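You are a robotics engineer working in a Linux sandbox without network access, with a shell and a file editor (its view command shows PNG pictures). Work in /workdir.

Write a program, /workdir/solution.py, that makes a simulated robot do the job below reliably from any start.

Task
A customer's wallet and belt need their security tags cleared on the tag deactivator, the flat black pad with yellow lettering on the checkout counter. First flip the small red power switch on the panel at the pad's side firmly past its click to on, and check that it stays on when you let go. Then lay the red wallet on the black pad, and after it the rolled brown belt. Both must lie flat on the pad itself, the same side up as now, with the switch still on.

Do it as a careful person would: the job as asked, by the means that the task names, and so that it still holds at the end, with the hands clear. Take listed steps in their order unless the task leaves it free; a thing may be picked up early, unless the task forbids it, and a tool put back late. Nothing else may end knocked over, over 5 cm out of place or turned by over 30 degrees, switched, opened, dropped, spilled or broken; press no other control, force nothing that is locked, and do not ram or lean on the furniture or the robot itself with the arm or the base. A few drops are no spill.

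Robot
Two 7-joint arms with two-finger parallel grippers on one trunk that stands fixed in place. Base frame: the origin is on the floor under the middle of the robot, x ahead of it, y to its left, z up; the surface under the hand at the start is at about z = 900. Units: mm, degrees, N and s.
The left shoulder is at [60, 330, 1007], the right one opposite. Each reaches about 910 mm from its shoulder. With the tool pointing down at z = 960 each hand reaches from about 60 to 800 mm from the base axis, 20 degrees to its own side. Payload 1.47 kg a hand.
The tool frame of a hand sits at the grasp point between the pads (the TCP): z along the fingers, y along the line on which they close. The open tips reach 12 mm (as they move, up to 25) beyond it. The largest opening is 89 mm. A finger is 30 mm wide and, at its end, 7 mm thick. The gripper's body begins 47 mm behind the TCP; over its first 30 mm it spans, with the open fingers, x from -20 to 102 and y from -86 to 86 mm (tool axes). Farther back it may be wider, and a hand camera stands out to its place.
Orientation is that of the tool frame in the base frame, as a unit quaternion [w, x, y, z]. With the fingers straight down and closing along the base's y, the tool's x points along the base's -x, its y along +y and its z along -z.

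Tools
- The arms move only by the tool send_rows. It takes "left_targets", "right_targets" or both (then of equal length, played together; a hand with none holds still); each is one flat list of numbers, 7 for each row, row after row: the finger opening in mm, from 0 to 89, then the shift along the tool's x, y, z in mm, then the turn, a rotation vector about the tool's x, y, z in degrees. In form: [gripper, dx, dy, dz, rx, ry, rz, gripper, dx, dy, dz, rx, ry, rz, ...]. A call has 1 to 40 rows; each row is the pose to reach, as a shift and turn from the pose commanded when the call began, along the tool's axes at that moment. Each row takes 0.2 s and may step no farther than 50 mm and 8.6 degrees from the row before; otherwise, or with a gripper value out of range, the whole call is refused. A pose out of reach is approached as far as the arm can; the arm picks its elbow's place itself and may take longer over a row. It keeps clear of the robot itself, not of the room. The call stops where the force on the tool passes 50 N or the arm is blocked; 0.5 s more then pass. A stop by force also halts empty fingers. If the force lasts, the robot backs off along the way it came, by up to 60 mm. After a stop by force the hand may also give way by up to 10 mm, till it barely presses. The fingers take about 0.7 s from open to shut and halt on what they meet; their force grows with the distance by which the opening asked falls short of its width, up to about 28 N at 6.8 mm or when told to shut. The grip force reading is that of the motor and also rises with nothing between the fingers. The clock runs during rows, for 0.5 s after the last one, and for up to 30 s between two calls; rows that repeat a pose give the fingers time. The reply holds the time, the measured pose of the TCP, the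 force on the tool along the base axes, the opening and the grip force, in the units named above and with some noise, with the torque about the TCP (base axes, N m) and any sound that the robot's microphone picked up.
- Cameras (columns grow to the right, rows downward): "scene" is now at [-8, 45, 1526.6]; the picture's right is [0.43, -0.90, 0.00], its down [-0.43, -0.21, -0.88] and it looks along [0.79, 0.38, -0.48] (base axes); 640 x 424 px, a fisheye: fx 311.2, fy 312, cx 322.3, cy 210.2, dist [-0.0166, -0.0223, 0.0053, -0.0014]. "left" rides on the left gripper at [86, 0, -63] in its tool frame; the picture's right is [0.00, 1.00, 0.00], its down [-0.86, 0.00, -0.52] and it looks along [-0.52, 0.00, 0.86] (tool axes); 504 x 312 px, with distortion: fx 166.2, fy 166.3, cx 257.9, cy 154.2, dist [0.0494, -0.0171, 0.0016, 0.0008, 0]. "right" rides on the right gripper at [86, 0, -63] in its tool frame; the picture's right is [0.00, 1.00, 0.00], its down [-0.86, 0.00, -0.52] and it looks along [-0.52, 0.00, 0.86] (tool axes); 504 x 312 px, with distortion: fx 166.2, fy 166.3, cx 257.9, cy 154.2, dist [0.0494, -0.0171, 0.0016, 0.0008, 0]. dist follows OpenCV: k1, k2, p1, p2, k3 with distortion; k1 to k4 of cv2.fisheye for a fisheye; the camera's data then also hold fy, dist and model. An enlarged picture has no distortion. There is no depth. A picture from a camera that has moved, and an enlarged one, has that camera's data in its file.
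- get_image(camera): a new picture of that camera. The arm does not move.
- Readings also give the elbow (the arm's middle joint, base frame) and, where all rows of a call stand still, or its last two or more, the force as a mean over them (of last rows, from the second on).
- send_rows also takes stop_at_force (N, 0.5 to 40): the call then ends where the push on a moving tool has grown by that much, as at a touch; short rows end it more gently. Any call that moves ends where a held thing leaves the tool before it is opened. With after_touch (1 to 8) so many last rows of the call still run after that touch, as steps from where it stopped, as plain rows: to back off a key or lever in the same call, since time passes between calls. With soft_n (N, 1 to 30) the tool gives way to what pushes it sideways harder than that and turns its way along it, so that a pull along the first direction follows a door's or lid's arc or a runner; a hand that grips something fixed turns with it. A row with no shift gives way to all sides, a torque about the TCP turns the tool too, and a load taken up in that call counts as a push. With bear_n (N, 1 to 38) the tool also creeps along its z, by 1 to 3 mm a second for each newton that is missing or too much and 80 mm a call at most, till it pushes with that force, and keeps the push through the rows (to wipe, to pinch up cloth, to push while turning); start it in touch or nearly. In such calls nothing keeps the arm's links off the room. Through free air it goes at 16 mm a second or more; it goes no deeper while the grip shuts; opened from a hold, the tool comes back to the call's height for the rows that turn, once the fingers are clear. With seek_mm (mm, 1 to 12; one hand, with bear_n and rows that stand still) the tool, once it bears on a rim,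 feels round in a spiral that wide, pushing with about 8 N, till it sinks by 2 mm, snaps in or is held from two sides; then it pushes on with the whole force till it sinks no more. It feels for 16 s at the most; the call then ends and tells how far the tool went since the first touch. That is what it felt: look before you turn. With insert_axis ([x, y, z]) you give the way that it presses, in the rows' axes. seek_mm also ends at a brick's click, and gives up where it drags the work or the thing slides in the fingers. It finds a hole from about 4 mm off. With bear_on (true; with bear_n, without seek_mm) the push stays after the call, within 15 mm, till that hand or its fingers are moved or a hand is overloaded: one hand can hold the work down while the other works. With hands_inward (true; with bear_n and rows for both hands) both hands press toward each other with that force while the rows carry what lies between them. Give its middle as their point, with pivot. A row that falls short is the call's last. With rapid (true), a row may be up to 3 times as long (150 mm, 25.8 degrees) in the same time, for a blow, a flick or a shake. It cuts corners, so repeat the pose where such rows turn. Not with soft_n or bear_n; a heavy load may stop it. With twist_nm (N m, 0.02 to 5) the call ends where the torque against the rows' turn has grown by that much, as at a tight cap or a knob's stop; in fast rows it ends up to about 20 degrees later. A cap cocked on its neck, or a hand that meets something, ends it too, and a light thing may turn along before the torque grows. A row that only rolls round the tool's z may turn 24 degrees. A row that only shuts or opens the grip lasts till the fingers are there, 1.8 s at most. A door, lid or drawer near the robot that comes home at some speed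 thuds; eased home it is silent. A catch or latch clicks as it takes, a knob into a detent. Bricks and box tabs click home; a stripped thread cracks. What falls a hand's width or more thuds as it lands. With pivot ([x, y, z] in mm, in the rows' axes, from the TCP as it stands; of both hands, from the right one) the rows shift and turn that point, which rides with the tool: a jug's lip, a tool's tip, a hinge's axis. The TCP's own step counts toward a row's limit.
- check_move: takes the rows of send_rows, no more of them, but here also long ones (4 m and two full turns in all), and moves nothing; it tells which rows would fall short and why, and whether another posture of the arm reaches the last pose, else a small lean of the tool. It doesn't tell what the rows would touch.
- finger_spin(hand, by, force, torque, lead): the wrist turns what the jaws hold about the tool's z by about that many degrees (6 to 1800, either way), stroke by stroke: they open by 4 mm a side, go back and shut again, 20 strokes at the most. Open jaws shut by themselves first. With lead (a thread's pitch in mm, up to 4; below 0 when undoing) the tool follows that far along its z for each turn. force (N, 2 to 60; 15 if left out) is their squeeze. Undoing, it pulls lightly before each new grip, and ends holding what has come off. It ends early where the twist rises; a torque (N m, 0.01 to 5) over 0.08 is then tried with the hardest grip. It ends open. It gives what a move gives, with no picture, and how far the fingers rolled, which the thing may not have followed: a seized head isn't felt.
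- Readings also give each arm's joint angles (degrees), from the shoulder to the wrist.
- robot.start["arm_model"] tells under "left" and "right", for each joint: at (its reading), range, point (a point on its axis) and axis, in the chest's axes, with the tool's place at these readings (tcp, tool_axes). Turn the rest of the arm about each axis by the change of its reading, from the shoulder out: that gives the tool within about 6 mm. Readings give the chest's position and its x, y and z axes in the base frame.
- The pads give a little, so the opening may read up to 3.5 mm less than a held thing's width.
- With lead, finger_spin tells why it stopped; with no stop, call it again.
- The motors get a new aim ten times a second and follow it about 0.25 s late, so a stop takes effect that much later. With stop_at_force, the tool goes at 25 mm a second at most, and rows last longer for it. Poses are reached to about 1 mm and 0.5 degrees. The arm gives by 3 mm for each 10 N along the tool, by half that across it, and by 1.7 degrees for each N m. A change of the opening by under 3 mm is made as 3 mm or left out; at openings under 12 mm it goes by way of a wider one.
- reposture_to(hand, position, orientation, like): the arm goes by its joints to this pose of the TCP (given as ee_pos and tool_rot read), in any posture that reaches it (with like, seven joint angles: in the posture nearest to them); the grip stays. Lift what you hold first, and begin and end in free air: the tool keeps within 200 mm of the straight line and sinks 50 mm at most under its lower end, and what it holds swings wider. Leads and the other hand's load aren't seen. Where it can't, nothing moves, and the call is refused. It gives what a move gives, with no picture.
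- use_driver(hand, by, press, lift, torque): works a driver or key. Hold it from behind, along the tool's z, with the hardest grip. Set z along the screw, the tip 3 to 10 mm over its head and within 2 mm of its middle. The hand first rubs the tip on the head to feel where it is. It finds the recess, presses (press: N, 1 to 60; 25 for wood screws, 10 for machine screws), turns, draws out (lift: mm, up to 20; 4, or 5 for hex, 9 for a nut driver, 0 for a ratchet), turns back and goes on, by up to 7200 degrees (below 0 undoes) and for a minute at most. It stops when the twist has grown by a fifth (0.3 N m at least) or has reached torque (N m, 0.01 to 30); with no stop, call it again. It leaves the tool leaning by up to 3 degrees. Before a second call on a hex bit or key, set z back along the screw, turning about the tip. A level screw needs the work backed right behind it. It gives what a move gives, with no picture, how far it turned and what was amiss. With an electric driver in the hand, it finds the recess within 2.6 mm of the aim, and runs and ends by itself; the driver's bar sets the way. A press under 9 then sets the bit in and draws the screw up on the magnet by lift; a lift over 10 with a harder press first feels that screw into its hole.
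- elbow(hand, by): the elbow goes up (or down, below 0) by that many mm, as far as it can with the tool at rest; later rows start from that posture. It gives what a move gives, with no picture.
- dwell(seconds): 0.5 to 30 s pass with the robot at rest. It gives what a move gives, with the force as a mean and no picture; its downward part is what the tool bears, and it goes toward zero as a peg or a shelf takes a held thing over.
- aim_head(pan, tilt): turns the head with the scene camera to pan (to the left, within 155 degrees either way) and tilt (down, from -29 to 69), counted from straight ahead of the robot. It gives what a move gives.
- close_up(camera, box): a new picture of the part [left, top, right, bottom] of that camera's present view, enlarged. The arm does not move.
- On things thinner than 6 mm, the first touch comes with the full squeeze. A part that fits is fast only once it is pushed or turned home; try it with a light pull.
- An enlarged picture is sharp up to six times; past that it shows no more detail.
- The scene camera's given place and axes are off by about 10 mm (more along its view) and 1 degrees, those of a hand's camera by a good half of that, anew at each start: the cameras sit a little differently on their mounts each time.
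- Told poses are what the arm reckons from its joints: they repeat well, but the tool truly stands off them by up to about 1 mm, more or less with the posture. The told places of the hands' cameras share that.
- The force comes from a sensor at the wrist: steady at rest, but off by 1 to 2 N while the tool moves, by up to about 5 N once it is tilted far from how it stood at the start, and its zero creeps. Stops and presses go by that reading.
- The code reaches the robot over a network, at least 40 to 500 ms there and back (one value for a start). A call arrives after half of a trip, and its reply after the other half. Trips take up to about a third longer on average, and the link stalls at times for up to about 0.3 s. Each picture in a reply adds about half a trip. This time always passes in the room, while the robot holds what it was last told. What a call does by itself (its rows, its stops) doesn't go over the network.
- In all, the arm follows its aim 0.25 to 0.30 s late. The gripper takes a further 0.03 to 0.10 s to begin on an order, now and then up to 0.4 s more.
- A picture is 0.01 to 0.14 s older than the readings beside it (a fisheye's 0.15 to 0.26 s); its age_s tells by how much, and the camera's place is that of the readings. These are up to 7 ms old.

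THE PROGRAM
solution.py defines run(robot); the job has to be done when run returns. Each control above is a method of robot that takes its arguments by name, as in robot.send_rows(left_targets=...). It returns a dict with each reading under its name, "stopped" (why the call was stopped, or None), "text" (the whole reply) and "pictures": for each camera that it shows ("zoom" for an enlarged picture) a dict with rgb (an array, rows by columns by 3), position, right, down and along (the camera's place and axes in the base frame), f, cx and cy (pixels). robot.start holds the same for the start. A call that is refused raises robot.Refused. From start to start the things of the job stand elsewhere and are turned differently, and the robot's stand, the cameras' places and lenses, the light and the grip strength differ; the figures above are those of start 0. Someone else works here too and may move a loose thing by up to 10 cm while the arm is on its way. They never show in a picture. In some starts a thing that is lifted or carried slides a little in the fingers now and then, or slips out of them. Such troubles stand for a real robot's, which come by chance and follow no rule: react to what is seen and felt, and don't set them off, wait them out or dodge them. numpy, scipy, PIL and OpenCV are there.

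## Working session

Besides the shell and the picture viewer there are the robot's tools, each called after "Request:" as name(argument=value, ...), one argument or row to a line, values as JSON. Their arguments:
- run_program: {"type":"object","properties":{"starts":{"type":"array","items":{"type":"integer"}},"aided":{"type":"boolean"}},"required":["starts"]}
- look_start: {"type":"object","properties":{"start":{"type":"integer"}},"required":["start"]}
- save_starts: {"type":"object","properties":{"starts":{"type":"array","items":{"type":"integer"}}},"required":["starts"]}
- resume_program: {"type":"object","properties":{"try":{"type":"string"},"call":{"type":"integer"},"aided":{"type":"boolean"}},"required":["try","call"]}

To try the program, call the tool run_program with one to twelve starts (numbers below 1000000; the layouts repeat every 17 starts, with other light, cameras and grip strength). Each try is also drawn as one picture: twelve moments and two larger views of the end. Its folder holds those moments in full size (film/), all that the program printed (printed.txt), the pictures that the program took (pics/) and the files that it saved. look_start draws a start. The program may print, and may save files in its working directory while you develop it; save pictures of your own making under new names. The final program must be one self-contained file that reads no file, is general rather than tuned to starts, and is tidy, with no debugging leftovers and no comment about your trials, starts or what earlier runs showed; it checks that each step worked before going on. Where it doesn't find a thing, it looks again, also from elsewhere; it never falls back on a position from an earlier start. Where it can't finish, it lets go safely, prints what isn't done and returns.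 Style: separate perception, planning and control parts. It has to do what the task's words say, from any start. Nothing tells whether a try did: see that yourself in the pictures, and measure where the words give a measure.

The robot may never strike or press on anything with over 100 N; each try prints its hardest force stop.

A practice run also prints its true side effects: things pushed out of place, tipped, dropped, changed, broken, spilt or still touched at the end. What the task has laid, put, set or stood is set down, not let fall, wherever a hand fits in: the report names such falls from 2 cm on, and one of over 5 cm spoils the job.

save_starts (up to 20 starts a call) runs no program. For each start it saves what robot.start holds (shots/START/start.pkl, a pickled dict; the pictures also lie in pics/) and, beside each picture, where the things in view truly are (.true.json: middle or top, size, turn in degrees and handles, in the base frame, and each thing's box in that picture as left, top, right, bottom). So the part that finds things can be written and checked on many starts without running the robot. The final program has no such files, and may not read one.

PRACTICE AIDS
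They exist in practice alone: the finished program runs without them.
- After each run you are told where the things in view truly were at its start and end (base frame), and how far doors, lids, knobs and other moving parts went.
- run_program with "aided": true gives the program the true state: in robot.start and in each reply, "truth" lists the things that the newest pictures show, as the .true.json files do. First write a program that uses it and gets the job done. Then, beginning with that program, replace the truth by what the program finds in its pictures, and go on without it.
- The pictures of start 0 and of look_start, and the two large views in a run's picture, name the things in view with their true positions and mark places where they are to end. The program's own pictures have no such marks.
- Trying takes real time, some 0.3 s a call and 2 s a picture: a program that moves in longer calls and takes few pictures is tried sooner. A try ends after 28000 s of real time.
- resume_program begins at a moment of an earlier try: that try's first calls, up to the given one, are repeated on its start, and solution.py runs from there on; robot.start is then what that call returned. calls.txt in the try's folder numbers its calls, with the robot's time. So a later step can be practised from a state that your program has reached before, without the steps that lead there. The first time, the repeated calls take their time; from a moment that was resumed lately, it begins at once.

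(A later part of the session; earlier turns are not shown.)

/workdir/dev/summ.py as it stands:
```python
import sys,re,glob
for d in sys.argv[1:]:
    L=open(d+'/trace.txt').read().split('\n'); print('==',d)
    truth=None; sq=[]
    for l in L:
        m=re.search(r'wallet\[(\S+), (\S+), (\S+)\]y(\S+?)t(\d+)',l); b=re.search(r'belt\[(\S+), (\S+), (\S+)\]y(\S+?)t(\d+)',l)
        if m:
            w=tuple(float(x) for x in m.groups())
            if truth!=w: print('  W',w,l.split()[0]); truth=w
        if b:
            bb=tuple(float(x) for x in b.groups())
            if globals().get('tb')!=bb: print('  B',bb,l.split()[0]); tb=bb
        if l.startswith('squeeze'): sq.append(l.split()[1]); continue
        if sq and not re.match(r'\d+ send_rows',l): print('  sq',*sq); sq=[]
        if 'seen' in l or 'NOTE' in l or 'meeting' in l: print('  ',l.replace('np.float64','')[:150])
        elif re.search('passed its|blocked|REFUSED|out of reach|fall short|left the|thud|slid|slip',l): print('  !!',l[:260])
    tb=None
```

```bash
cd /workdir && python dev/summ.py runs/034_* | grep "==\|W (\|!!\|sq" | awk '/^  sq/{printf " %s",$0; next}{printf "\n%s",substr($0,1,150)}' | cut -c1-170; echo; cat src/*.py > solution.py; python - <<'EOF'
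import ast,re
s=open('/workdir/solution.py').read(); t=ast.parse(s)
names=[n.name for n in ast.walk(t) if isinstance(n,(ast.FunctionDef,ast.ClassDef))]+[x.id for n in t.body if isinstance(n,ast.Assign) for x in ast.walk(n.targets[0]) if isinstance(x,ast.Name)]+[a.asname or a.name for n in t.body if isinstance(n,(ast.Import,ast.ImportFrom)) for a in n.names]
print('used once:',[n for n in names if len(re.findall(r'\b'+n+r'\b',s))<2]); print(max(map(len,s.split('\n'))), len(s.split('\n')))
EOF
```

```text
== runs/034_start154
  W (419.0, 215.0, 909.0, -1.0, 0.0) 5   sq 0.1 12.4 12.0 12.8 12.4 13.4
  W (315.0, 245.0, 909.0, 10.0, 0.0) 53   sq 0.1 12.3 11.6 9.5 8.5 8.2
  W (732.0, 48.0, 931.0, -9.0, 0.0) 73
== runs/034_start155
  W (356.0, 221.0, 909.0, 73.0, 0.0) 5   sq -0.2 9.4 9.4 9.6 9.8 10.1
  W (350.0, 256.0, 909.0, 40.0, 0.0) 54   sq -0.3 10.1 9.3 7.5 6.5 6.3
  W (783.0, 49.0, 931.0, -9.0, 0.0) 74
== runs/034_start158
  W (313.0, 148.0, 909.0, -100.0, 0.0) 5   sq -0.7 13.0 12.2 10.6 11.9 12.7
  W (300.0, 200.0, 909.0, -100.0, 0.0) 53   sq 0.3 11.2 11.4 8.6 6.8 6.8
  W (735.0, -2.0, 931.0, 170.0, 0.0) 73
== runs/034_start161
  W (410.0, 224.0, 909.0, 15.0, 0.0) 5   sq 0.0 12.6 11.4 12.2 12.2 13.3
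  W (329.0, 290.0, 909.0, 14.0, 0.0) 54   sq -0.2 13.0 13.0 10.5 9.2 9.3
  W (731.0, 96.0, 931.0, -8.0, 0.0) 74
== runs/034_start163
  W (388.0, -45.0, 909.0, -38.0, 0.0) 5   sq 0.2 12.7 12.3 14.4 13.6 14.9
  W (304.0, -125.0, 909.0, -29.0, 0.0) 53   sq 0.2 15.5 15.2 9.8 8.7 8.6
  W (735.0, -52.0, 931.0, -8.0, 0.0) 73

used once: []
119 1074
```

```bash
cd /workdir && sed -n '70,175p' src/c_things.py; sed -n '1,20p' src/d_plan.py; sed -n '/^def pad_margin/,$p' src/d_plan.py
```

```text
    """The wallet with its top at the height of centre, within half of it."""
    grid = plane_grid(centre, np.add(half, 70), 3.0)
    red = on_counter(view, pad, grid, "red")
    matches = []
    for yaw in range(-90, 90, 10):
        gap = wallet_at(centre, yaw).gap(plane_grid(centre, 90, 3.0))
        matches.append((*best_match(red, grid, gap < 0, (gap > 8) & (gap < 22)), yaw))
    score, top, yaw = max(matches, key=lambda match: match[0])
    if score < 0.5:
        return None
    return fit_wallet([view], pad, wallet_at(top, yaw))


def fit_wallet(views, pad, wallet, may_lean=False):
    """Fit a guessed wallet's silhouettes to the red in and close round them."""
    grid = plane_grid(wallet.top, 110, 1.0)
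    reds = [grid[opened(on_counter(view, pad, grid, "red"), 3) > 0] @ COMPASS.T for view in views]

    def changed(x, y, yaw, z=0.0, roll=0.0, pitch=0.0):
        return wallet_at(wallet.top + (x, y, z), wallet.yaw + yaw, np.array([roll, pitch, 0.0]))

    def extents(change):
        """How far each silhouette, laid on the grid, reaches each way; its edges are rounded off."""
        rims = np.vstack([changed(*change).outline(depth) for depth in (0.0, WALLET_SIZE[2] - 2)])
        return np.array([np.max(view.onto_plane(rims, wallet.top[2]) @ COMPASS.T, 0) for view in views]) - 1.0

    change = np.zeros(6 if may_lean else 3)
    for margin in (16.0, 6.0):
        shown = [red[np.all(red < limits + margin, 1)].max(0) for red, limits in zip(reds, extents(change))]
        change = least_squares(lambda change: np.ravel(extents(change) - shown), change, loss="cauchy", f_scale=1.5).x
    return changed(*change)


def find_belt(view, pad, centre, half):
    """The belt, lying level with its top at the height of centre: a brown ring whose coils share their middle."""
    grid = plane_grid(centre, np.add(half, 70), 2.0)
    radius = np.linalg.norm(plane_grid(np.zeros(3), 76, 2.0), axis=-1)
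    score, middle = best_match(on_counter(view, pad, grid, "brown"), grid, (radius > 32) & (radius < BELT_RADIUS - 2),
                               (radius > BELT_RADIUS + 12) & (radius < BELT_RADIUS + 28))
    return fit_belt(view, middle, LEVEL)[1] if score > 0.45 else None


def fit_belt(view, middle, lean):
    """How much edge runs round within the ring of a belt near middle that leans so, and that belt."""
    flat = plane_grid(np.zeros(3), 75, 0.5)
    grid = middle + flat @ turn(lean).T
    shade = np.log(cv2.GaussianBlur(view.sample(grid)[0].sum(-1), (0, 0), 1.2) + 30)
    brown = tinted(view, grid, "brown")[::2, ::2]
    points, slopes = flat[::2, ::2, :2][brown], np.stack(np.gradient(shade), -1)[::2, ::2][brown]
    strengths, normals = np.linalg.norm(slopes, axis=1), unit(slopes + 1e-9)

    def roundness(spot, tolerance):
        x, y = (points - spot).T
        ring = np.clip(np.minimum(np.hypot(x, y) - HOLE_RADIUS, BELT_RADIUS - np.hypot(x, y)), 0, 2)
        return np.sum(strengths * ring * np.exp(-((x * normals[:, 1] - y * normals[:, 0]) / tolerance) ** 2))

    spot = max(product(np.arange(-25.0, 26.0, 5.0), repeat=2), key=lambda spot: roundness(spot, 6.0))
    best = minimize(lambda spot: -roundness(spot, 4.0), spot, method="Powell", options={"xtol": 0.01})
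    top = middle + turn(lean) @ (*best.x, 0.0)
    whiteness = view.sample(top + np.linspace(29, 39, 6)[:, None, None] * COMPASS @ turn(lean).T)[0].min(-1).mean(0)
    buckle = bearing(whiteness ** 2 @ COMPASS) - 90.0                # it is a quarter turn from the white tag
    return -best.fun, belt_at(top, buckle, lean)


def find_lying(finder, size, view, pad, centre, half):
    """Find a thing that lies on the counter or, seen a little nearer, on the pad."""
    thing = finder(view, pad, at_height(centre, COUNTER_Z + size[2]), half)
    if thing is not None:
        raised = view.onto_plane(thing.top, pad.top[2] + size[2])
        if pad.gap(raised) < 0:
            return finder(view, pad, raised, 20.0)
    return thing


def at_true_height(pad, views, things):
    """Two sightings of a thing, brought to where it lies or, if it rests on something else, to where they meet."""
    def at(z):
        return [thing._replace(top=view.onto_plane(thing.top, z)) for view, thing in zip(views, things)]

    one, other = min((at(COUNTER_Z + things[0].size[2] + rise) for rise in range(36)),
                     key=lambda pair: np.linalg.norm(pair[0].top - pair[1].top))
    lying = (pad.top[2] if pad.gap(one.top) < 0 else COUNTER_Z) + one.size[2]
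    return (one, other) if one.top[2] > lying + 7 else at(lying)


def wallet_from_above(pad, views, top):
    """The wallet near top, level or leaning, from the views of both hands."""
    wallets = [find_wallet(view, pad, top, 110.0) for view in views]
    if None in wallets:
        return None
    one, other = at_true_height(pad, views, wallets)
    level = wallet_at((one.top + other.top) / 2, one.yaw + wrap(other.yaw - one.yaw, 180.0) / 2)
    leaning = fit_wallet(views, pad, level, may_lean=True)
    sunk = max(COUNTER_Z - leaning.outline(WALLET_SIZE[2])[:, 2].min(), 0.0)
    return leaning._replace(top=leaning.top + sunk * Z) if np.linalg.norm(leaning.lean) > 8 else level


def belt_from_above(pad, views, top):
    """The belt near top, level or leaning, from two views of a hand that has rolled round it."""
    belts = [find_belt(view, pad, top, 110.0) for view in views]
    if None in belts:
        return None
    fits = [[fit_belt(view, belt.top, lean) for view, belt in zip(views, belts)] for lean in BELT_LEANS]
    (_, one), (_, other) = max(fits, key=lambda fit: fit[0][0] + fit[1][0])
    one, other = at_true_height(pad, views, (one, other))
    # What is left of the camera's error has rolled with the hand, so the belt is at the pivot of both sightings.
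# ----------------------------------------------------------------------------------------
# Planning
# ----------------------------------------------------------------------------------------

PINCH_SPLAY = 16.0                     # the hands slant apart, for room
PINCH_PITCHES = (25.0, 21.0, 18.0, 15.0)   # and back, for reach; less so where that would fold an arm tightly
PINCH_DEPTH = 12.0                     # the tips' lowest corners stand this far under the wallet's top
PINCH_GAP = 9.0                        # the tips come down this far beside the wallet
BELT_OPENING = 54.0                    # puts the inner finger in the middle of the belt's hole
BELT_DEPTH = 20.0                      # how far the tips go down the belt's wall
CARRY_Z = COUNTER_Z + 45.0             # carried things pass over all that lies on the counter
EDGE_MARGIN = 15.0                     # things are laid this far within the pad's edge
ROOMY = 18.0                           # more room than this is not sought

Scene = namedtuple("Scene", "pad lever wallet belt clutter")


def tracks_of(holds):
    """Each hand's poses at these holds."""
    stages = [hold.poses() for hold in holds]
def pad_margin(pad, thing):
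    """How far within the pad's edge the whole thing lies."""
    return -np.max(pad.gap(thing.outline()))


def apart(wallet, belt):
    return wallet.gap(belt.top) - BELT_RADIUS


def laid_on(pad, thing, y):
    """The thing laid near the pad's front edge, where the arms still reach, y left of its middle."""
    depth = -np.min((thing.outline() - thing.top) @ heading(pad.yaw))
    return thing._replace(top=pad.point(depth + EDGE_MARGIN - PAD_SIZE[0] / 2, y, thing.size[2]))


def belt_place(pad, wallet):
    """The place left of the wallet that has most room to it, also for the buckle, and to the pad's edge."""
    places = [laid_on(pad, belt_at(pad.top), y) for y in range(90, 50, -1)]
    return max(places, key=lambda belt: min(apart(wallet, belt) - 9, -pad.gap(belt.point(0, BELT_RADIUS)), ROOMY))


def carry_route(pad, start, end, height):
    """The holds from taking a thing of that height to setting it down; it enters the pad from the front."""
    x, y, _ = pad.local(end.top)
    before = end._replace(top=pad.point(max(-PAD_SIZE[0] / 2 - 65, min(pad.local(start.top)[0], x)), y))
    high = max(CARRY_Z + height, start.top[2] + 20)
    return [start, *(hold.changed(up=high - hold.top[2]) for hold in (start, before, end)), end]


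def best_first(rated):
    return [route for _, route in sorted(rated, key=lambda entry: -entry[0])]


def in_reach(route):
    return min(spare_reach(hand, pose) for hold in route for hand, pose in hold.poses().items()) > 5


def wallet_routes(scene, wallet):
    """Routes that pinch the wallet across or lengthwise and lay it on the pad's right part, the best first."""
    def folding(route):
        return sum(max(spare_reach(hand, pose) - 440, 0) for hand, pose in route[0].poses().items())

    room, pad, ahead = Room(scene, scene.wallet), scene.pad, bearing(wallet.top)
    end_yaw = pad.yaw - 10.0                                     # draws the right hand back from the lever
    rated = []
    for quarter in (0, 1):
        off_ahead, width = wrap(wallet.yaw + 90 * quarter - ahead, 180.0), WALLET_SIZE[1 - quarter]
        place = laid_on(pad, wallet_at(pad.top, end_yaw - 90 * quarter), 12.0 - width / 2)
        routes = [carry_route(pad, Pinch(wallet.top, ahead + off_ahead, width, pitches, wallet.lean),
                              Pinch(place.top, end_yaw, width, pitches), WALLET_SIZE[2])
                  for pitches in np.array(list(product(PINCH_PITCHES, repeat=2)))]
        route = min(filter(in_reach, routes), key=folding, default=None)
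        if route is not None:
            clearance = room.clearance(route[0].changed(gap=PINCH_GAP), 0.0)
            rated.append((min(clearance, ROOMY) - 0.3 * max(abs(off_ahead) - 35, 0) - 2 * quarter, route))
    return best_first(rated)


def belt_routes(scene, belt):
    """Routes that take the belt by its wall, off the buckle and as upright as the reach allows, the best first."""
    room, place = Room(scene, scene.belt), belt_place(scene.pad, scene.wallet)
    rated = []
    for swing, pitch in product(range(-60, 61, 20), range(0, 25, 2)):
        start = WallGrip(belt.top, bearing(belt.top - SHOULDER) + swing, pitch, belt.lean)
        end = WallGrip(place.top, bearing(place.top - SHOULDER), pitch)
        route = carry_route(scene.pad, start, end, BELT_SIZE[2])
        if in_reach(route):
            at_buckle = abs(wrap(start.yaw + 90 - belt.yaw)) < 50
            merit = min(room.clearance(start, BELT_OPENING), ROOMY) - 20 * at_buckle
            rated.append((merit - 0.05 * abs(swing - 10) - pitch, route))
    return best_first(rated)
```

```bash
cd /workdir && python - <<'EOF'
import re
s=open('src/d_plan.py').read()
a=s.index('PINCH_SPLAY = '); b=s.index('Scene = namedtuple')
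lines=[l for l in s[a:b].strip().split('\n')]
out=[]
for l in lines:
    code,c=l.split('#',1); out.append(code.rstrip().ljust(43)+'#'+c)
s=s[:a]+'\n'.join(out)+'\n\n'+s[b:]
open('src/d_plan.py','w').write(s)
EOF
cat src/*.py > solution.py; python -m py_compile solution.py && grep -n "note(\|truth\|open(\|pickle\|start [0-9]" solution.py; awk 'length>120' solution.py | wc -l; md5sum solution.py; cp solution.py dev/final_v1.py
```

```text
0
be25b2acd6f472ddaf5afa16c05c163d  solution.py
```

Request:
run_program(
  starts=[2001,2002,2003,2004,2005,2006,2007,2008,2009],
  aided=false,
)

```text
start 2001: the program ran to its end; ended at 121 s after 76 calls; force stops 0; side effects: none; picture: runs/035_start2001/film.png
truly, at the start (base frame, mm): tag deactivator power switch middle [704.0, -95.0, 964.0], turned to -25.0 degrees (shut -25.0, open 25.0); tagged wallet middle [409.0, 227.0, 909.0], turned -79.0 degrees; tag deactivator pad top [760.0, 80.0, 922.0], turned -90.0 degrees; tagged belt middle [580.0, 14.0, 917.0], turned -6.0 degrees; priced polish tin middle [587.0, 220.0, 912.0], turned -90.0 degrees
truly, at the end (base frame, mm): tag deactivator power switch middle [716.0, -95.0, 964.0], turned to 25.0 degrees (shut -25.0, open 25.0); tagged wallet middle [722.0, 35.0, 931.0], turned -98.0 degrees; tag deactivator pad top [760.0, 80.0, 922.0], turned -90.0 degrees; tagged belt middle [716.0, 166.0, 939.0], turned -29.0 degrees; cash register clear key middle [517.0, -610.0, 1057.0], slid to -0.0 (shut 0.0, open 5.0); priced polish tin middle [587.0, 220.0, 912.0], turned -90.0 degrees
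truly, parts that move: tag deactivator power switch turns from -25 (shut) to 25 (open) degrees: -25 at the start, -25 to 25 on the way, 25 at the end; cash register clear key slides from 0 (shut) to 5 (open) mm: -0 at the start, -0 to -0 on the way, -0 at the end; cash register drawer slides from 0 (shut) to 260 (open) mm: 0 at the start, 0 to 0 on the way, 0 at the end
Done: the switch is on, and the wallet and the belt lie on the pad.

start 2002: the program ran to its end; ended at 146 s after 92 calls; force stops 0; side effects: none; picture: runs/035_start2002/film.png
truly, at the start (base frame, mm): tagged wallet middle [503.0, -53.0, 909.0], turned -7.0 degrees; tag deactivator pad top [760.0, -20.0, 922.0], turned -90.0 degrees; tagged belt middle [366.0, 124.0, 917.0], turned -144.0 degrees; priced polish tin middle [502.0, 120.0, 912.0], turned -90.0 degrees
truly, at the end (base frame, mm): tag deactivator power switch middle [716.0, -195.0, 964.0], turned to 25.0 degrees (shut -25.0, open 25.0); tagged wallet middle [733.0, -51.0, 931.0], turned -11.0 degrees; tag deactivator pad top [760.0, -20.0, 922.0], turned -90.0 degrees; tagged belt middle [720.0, 68.0, 939.0], turned 173.0 degrees; priced polish tin middle [502.0, 120.0, 912.0], turned -90.0 degrees; cash register clear key middle [517.0, -710.0, 1057.0], slid to -0.0 (shut 0.0, open 5.0)
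truly, parts that move: cash register clear key slides from 0 (shut) to 5 (open) mm: -0 at the start, -0 to -0 on the way, -0 at the end; tag deactivator power switch turns from -25 (shut) to 25 (open) degrees: -25 at the start, -25 to 25 on the way, 25 at the end
Setback, with 'lay the wallet on the pad' to do: it is not held
Done: the switch is on, and the wallet and the belt lie on the pad.

start 2003: the program ran to its end; ended at 143 s after 90 calls; force stops 0; side effects: none; picture: runs/035_start2003/film.png
truly, at the start (base frame, mm): tagged wallet middle [427.0, 107.0, 909.0], turned -5.0 degrees; tag deactivator pad top [810.0, 30.0, 922.0], turned -90.0 degrees; tagged belt middle [380.0, -161.0, 917.0], turned -109.0 degrees; priced polish tin middle [600.0, 135.0, 912.0], turned -90.0 degrees
truly, at the end (base frame, mm): tag deactivator power switch middle [766.0, -145.0, 964.0], turned to 25.0 degrees (shut -25.0, open 25.0); tagged wallet middle [783.0, -1.0, 931.0], turned -10.0 degrees; tag deactivator pad top [810.0, 30.0, 922.0], turned -90.0 degrees; tagged belt middle [765.0, 110.0, 939.0], turned -73.0 degrees; cash register clear key middle [567.0, -660.0, 1057.0], slid to -0.0 (shut 0.0, open 5.0); priced polish tin middle [600.0, 135.0, 912.0], turned -90.0 degrees
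truly, parts that move: cash register clear key slides from 0 (shut) to 5 (open) mm: -0 at the start, -0 to -0 on the way, -0 at the end; tag deactivator power switch turns from -25 (shut) to 25 (open) degrees: -25 at the start, -25 to 25 on the way, 25 at the end
Setback, with 'lay the wallet on the pad' to do: the fingers met something on their way down
Done: the switch is on, and the wallet and the belt lie on the pad.

start 2004: the program ran to its end; ended at 149 s after 75 calls; force stops 0; side effects: none; picture: runs/035_start2004/film.png
truly, at the start (base frame, mm): tagged wallet middle [377.0, 176.0, 909.0], turned 62.0 degrees; tag deactivator pad top [810.0, 30.0, 922.0], turned -90.0 degrees; tagged belt middle [543.0, -90.0, 917.0], turned 99.0 degrees; priced polish tin middle [522.0, 170.0, 912.0], turned -90.0 degrees
truly, at the end (base frame, mm): tag deactivator power switch middle [766.0, -145.0, 964.0], turned to 25.0 degrees (shut -25.0, open 25.0); tagged wallet middle [784.0, -3.0, 931.0], turned -10.0 degrees; tag deactivator pad top [810.0, 30.0, 922.0], turned -90.0 degrees; tagged belt middle [766.0, 118.0, 939.0], turned 122.0 degrees; priced polish tin middle [522.0, 170.0, 912.0], turned -90.0 degrees; cash register clear key middle [567.0, -660.0, 1057.0], slid to -0.0 (shut 0.0, open 5.0)
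truly, parts that move: cash register clear key slides from 0 (shut) to 5 (open) mm: -0 at the start, -0 to -0 on the way, -0 at the end; tag deactivator power switch turns from -25 (shut) to 25 (open) degrees: -25 at the start, -25 to 25 on the way, 25 at the end
Done: the switch is on, and the wallet and the belt lie on the pad.

start 2005: the program ran to its end; ended at 135 s after 86 calls; force stops 0; side effects: none; picture: runs/035_start2005/film.png
truly, at the start (base frame, mm): tagged wallet middle [333.0, 122.0, 909.0], turned -141.0 degrees; tag deactivator pad top [760.0, 30.0, 922.0], turned -90.0 degrees; tagged belt middle [518.0, 17.0, 917.0], turned -1.0 degrees; priced polish tin middle [550.0, 210.0, 912.0], turned -90.0 degrees
truly, at the end (base frame, mm): tag deactivator power switch middle [716.0, -145.0, 964.0], turned to 25.0 degrees (shut -25.0, open 25.0); tagged wallet middle [733.0, -6.0, 931.0], turned 171.0 degrees; tag deactivator pad top [760.0, 30.0, 922.0], turned -90.0 degrees; tagged belt middle [718.0, 115.0, 939.0], turned 15.0 degrees; priced polish tin middle [550.0, 210.0, 912.0], turned -90.0 degrees; cash register clear key middle [517.0, -660.0, 1057.0], slid to -0.0 (shut 0.0, open 5.0)
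truly, parts that move: cash register clear key slides from 0 (shut) to 5 (open) mm: -0 at the start, -0 to -0 on the way, -0 at the end; tag deactivator power switch turns from -25 (shut) to 25 (open) degrees: -25 at the start, -25 to 25 on the way, 25 at the end
Setback, with 'lay the wallet on the pad' to do: the hands' cameras do not show it
Done: the switch is on, and the wallet and the belt lie on the pad.

start 2006: the program ran to its end; ended at 145 s after 75 calls; force stops 0; side effects: none; picture: runs/035_start2006/film.png
truly, at the start (base frame, mm): tag deactivator power switch middle [704.0, -95.0, 964.0], turned to -25.0 degrees (shut -25.0, open 25.0); tagged wallet middle [494.0, 107.0, 909.0], turned 52.0 degrees; tag deactivator pad top [760.0, 80.0, 922.0], turned -90.0 degrees; tagged belt middle [461.0, -39.0, 917.0], turned 164.0 degrees; priced polish tin middle [550.0, 245.0, 912.0], turned -90.0 degrees
truly, at the end (base frame, mm): tag deactivator power switch middle [716.0, -95.0, 964.0], turned to 25.0 degrees (shut -25.0, open 25.0); tagged wallet middle [734.0, 48.0, 931.0], turned -11.0 degrees; tag deactivator pad top [760.0, 80.0, 922.0], turned -90.0 degrees; tagged belt middle [717.0, 165.0, 939.0], turned -169.0 degrees; cash register clear key middle [517.0, -610.0, 1057.0], slid to -0.0 (shut 0.0, open 5.0); priced polish tin middle [550.0, 245.0, 912.0], turned -90.0 degrees; cash register drawer middle [424.0, -700.0, 931.0], slid to 0.0 (shut 0.0, open 260.0)
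truly, parts that move: tag deactivator power switch turns from -25 (shut) to 25 (open) degrees: -25 at the start, -25 to 25 on the way, 25 at the end; cash register clear key slides from 0 (shut) to 5 (open) mm: -0 at the start, -0 to -0 on the way, -0 at the end; cash register drawer slides from 0 (shut) to 260 (open) mm: 0 at the start, 0 to 0 on the way, 0 at the end
Done: the switch is on, and the wallet and the belt lie on the pad.

start 2007: the program ran to its end; ended at 169 s after 95 calls; force stops 0; side effects: none; picture: runs/035_start2007/film.png
truly, at the start (base frame, mm): tagged wallet middle [419.0, 215.0, 909.0], turned -1.0 degrees; tag deactivator pad top [760.0, 80.0, 922.0], turned -90.0 degrees; tagged belt middle [406.0, -25.0, 917.0], turned 123.0 degrees
truly, at the end (base frame, mm): tag deactivator power switch middle [716.0, -95.0, 964.0], turned to 25.0 degrees (shut -25.0, open 25.0); tagged wallet middle [735.0, 48.0, 931.0], turned -10.0 degrees; tag deactivator pad top [760.0, 80.0, 922.0], turned -90.0 degrees; tagged belt middle [718.0, 167.0, 939.0], turned 151.0 degrees; cash register clear key middle [517.0, -610.0, 1057.0], slid to -0.0 (shut 0.0, open 5.0); priced polish tin middle [550.0, 161.0, 912.0], turned -90.0 degrees
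truly, parts that move: cash register clear key slides from 0 (shut) to 5 (open) mm: -0 at the start, -0 to -0 on the way, -0 at the end; cash register drawer slides from 0 (shut) to 260 (open) mm: 0 at the start, 0 to 0 on the way, 0 at the end; tag deactivator power switch turns from -25 (shut) to 25 (open) degrees: -25 at the start, -25 to 25 on the way, 25 at the end
Setback, with 'lay the belt on the pad' to do: it is not held
Done: the switch is on, and the wallet and the belt lie on the pad.

start 2008: the program ran to its end; ended at 141 s after 86 calls; force stops 0; side effects: none; picture: runs/035_start2008/film.png
truly, at the start (base frame, mm): tagged wallet middle [356.0, 222.0, 909.0], turned 73.0 degrees; tag deactivator pad top [810.0, 80.0, 922.0], turned -90.0 degrees; tagged belt middle [354.0, 69.0, 917.0], turned -133.0 degrees; priced polish tin middle [568.0, 220.0, 912.0], turned -90.0 degrees
truly, at the end (base frame, mm): tag deactivator power switch middle [766.0, -95.0, 964.0], turned to 25.0 degrees (shut -25.0, open 25.0); tagged wallet middle [786.0, 48.0, 931.0], turned -9.0 degrees; tag deactivator pad top [810.0, 80.0, 922.0], turned -90.0 degrees; tagged belt middle [769.0, 169.0, 939.0], turned -65.0 degrees; priced polish tin middle [568.0, 220.0, 912.0], turned -90.0 degrees
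truly, parts that move: cash register clear key slides from 0 (shut) to 5 (open) mm: -0 at the start, -0 to -0 on the way, -0 at the end; tag deactivator power switch turns from -25 (shut) to 25 (open) degrees: -25 at the start, -25 to 25 on the way, 25 at the end
Setback, with 'lay the wallet on the pad' to do: it has been moved
Done: the switch is on, and the wallet and the belt lie on the pad.

start 2009: the program ran to its end; ended at 133 s after 91 calls; force stops 0; side effects: none; picture: runs/035_start2009/film.png
truly, at the start (base frame, mm): tagged wallet middle [521.0, 3.0, 909.0], turned 115.0 degrees; tag deactivator pad top [760.0, 80.0, 922.0], turned -90.0 degrees; tagged belt middle [338.0, -71.0, 917.0], turned -21.0 degrees; priced polish tin middle [550.0, 150.0, 912.0], turned -90.0 degrees
truly, at the end (base frame, mm): tag deactivator power switch middle [716.0, -95.0, 964.0], turned to 25.0 degrees (shut -25.0, open 25.0); tagged wallet middle [724.0, 36.0, 931.0], turned 82.0 degrees; tag deactivator pad top [760.0, 80.0, 922.0], turned -90.0 degrees; tagged belt middle [717.0, 166.0, 939.0], turned 19.0 degrees; cash register clear key middle [517.0, -610.0, 1057.0], slid to -0.0 (shut 0.0, open 5.0); priced polish tin middle [550.0, 150.0, 912.0], turned -90.0 degrees; cash register drawer middle [424.0, -700.0, 931.0], slid to 0.0 (shut 0.0, open 260.0)
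truly, parts that move: cash register clear key slides from 0 (shut) to 5 (open) mm: -0 at the start, -0 to -0 on the way, -0 at the end; cash register drawer slides from 0 (shut) to 260 (open) mm: 0 at the start, 0 to 0 on the way, 0 at the end; tag deactivator power switch turns from -25 (shut) to 25 (open) degrees: -25 at the start, -25 to 25 on the way, 25 at the end
Setback, with 'lay the wallet on the pad' to do: the fingers met something on their way down
Done: the switch is on, and the wallet and the belt lie on the pad.
```

```bash
cd /workdir && md5sum solution.py && cat src/*.py | md5sum && wc -l solution.py && ls runs | tail -15
```

```text
be25b2acd6f472ddaf5afa16c05c163d  solution.py
be25b2acd6f472ddaf5afa16c05c163d  -
1073 solution.py
033_start152
034_start154
034_start155
034_start158
034_start161
034_start163
035_start2001
035_start2002
035_start2003
035_start2004
035_start2005
035_start2006
035_start2007
035_start2008
035_start2009
```

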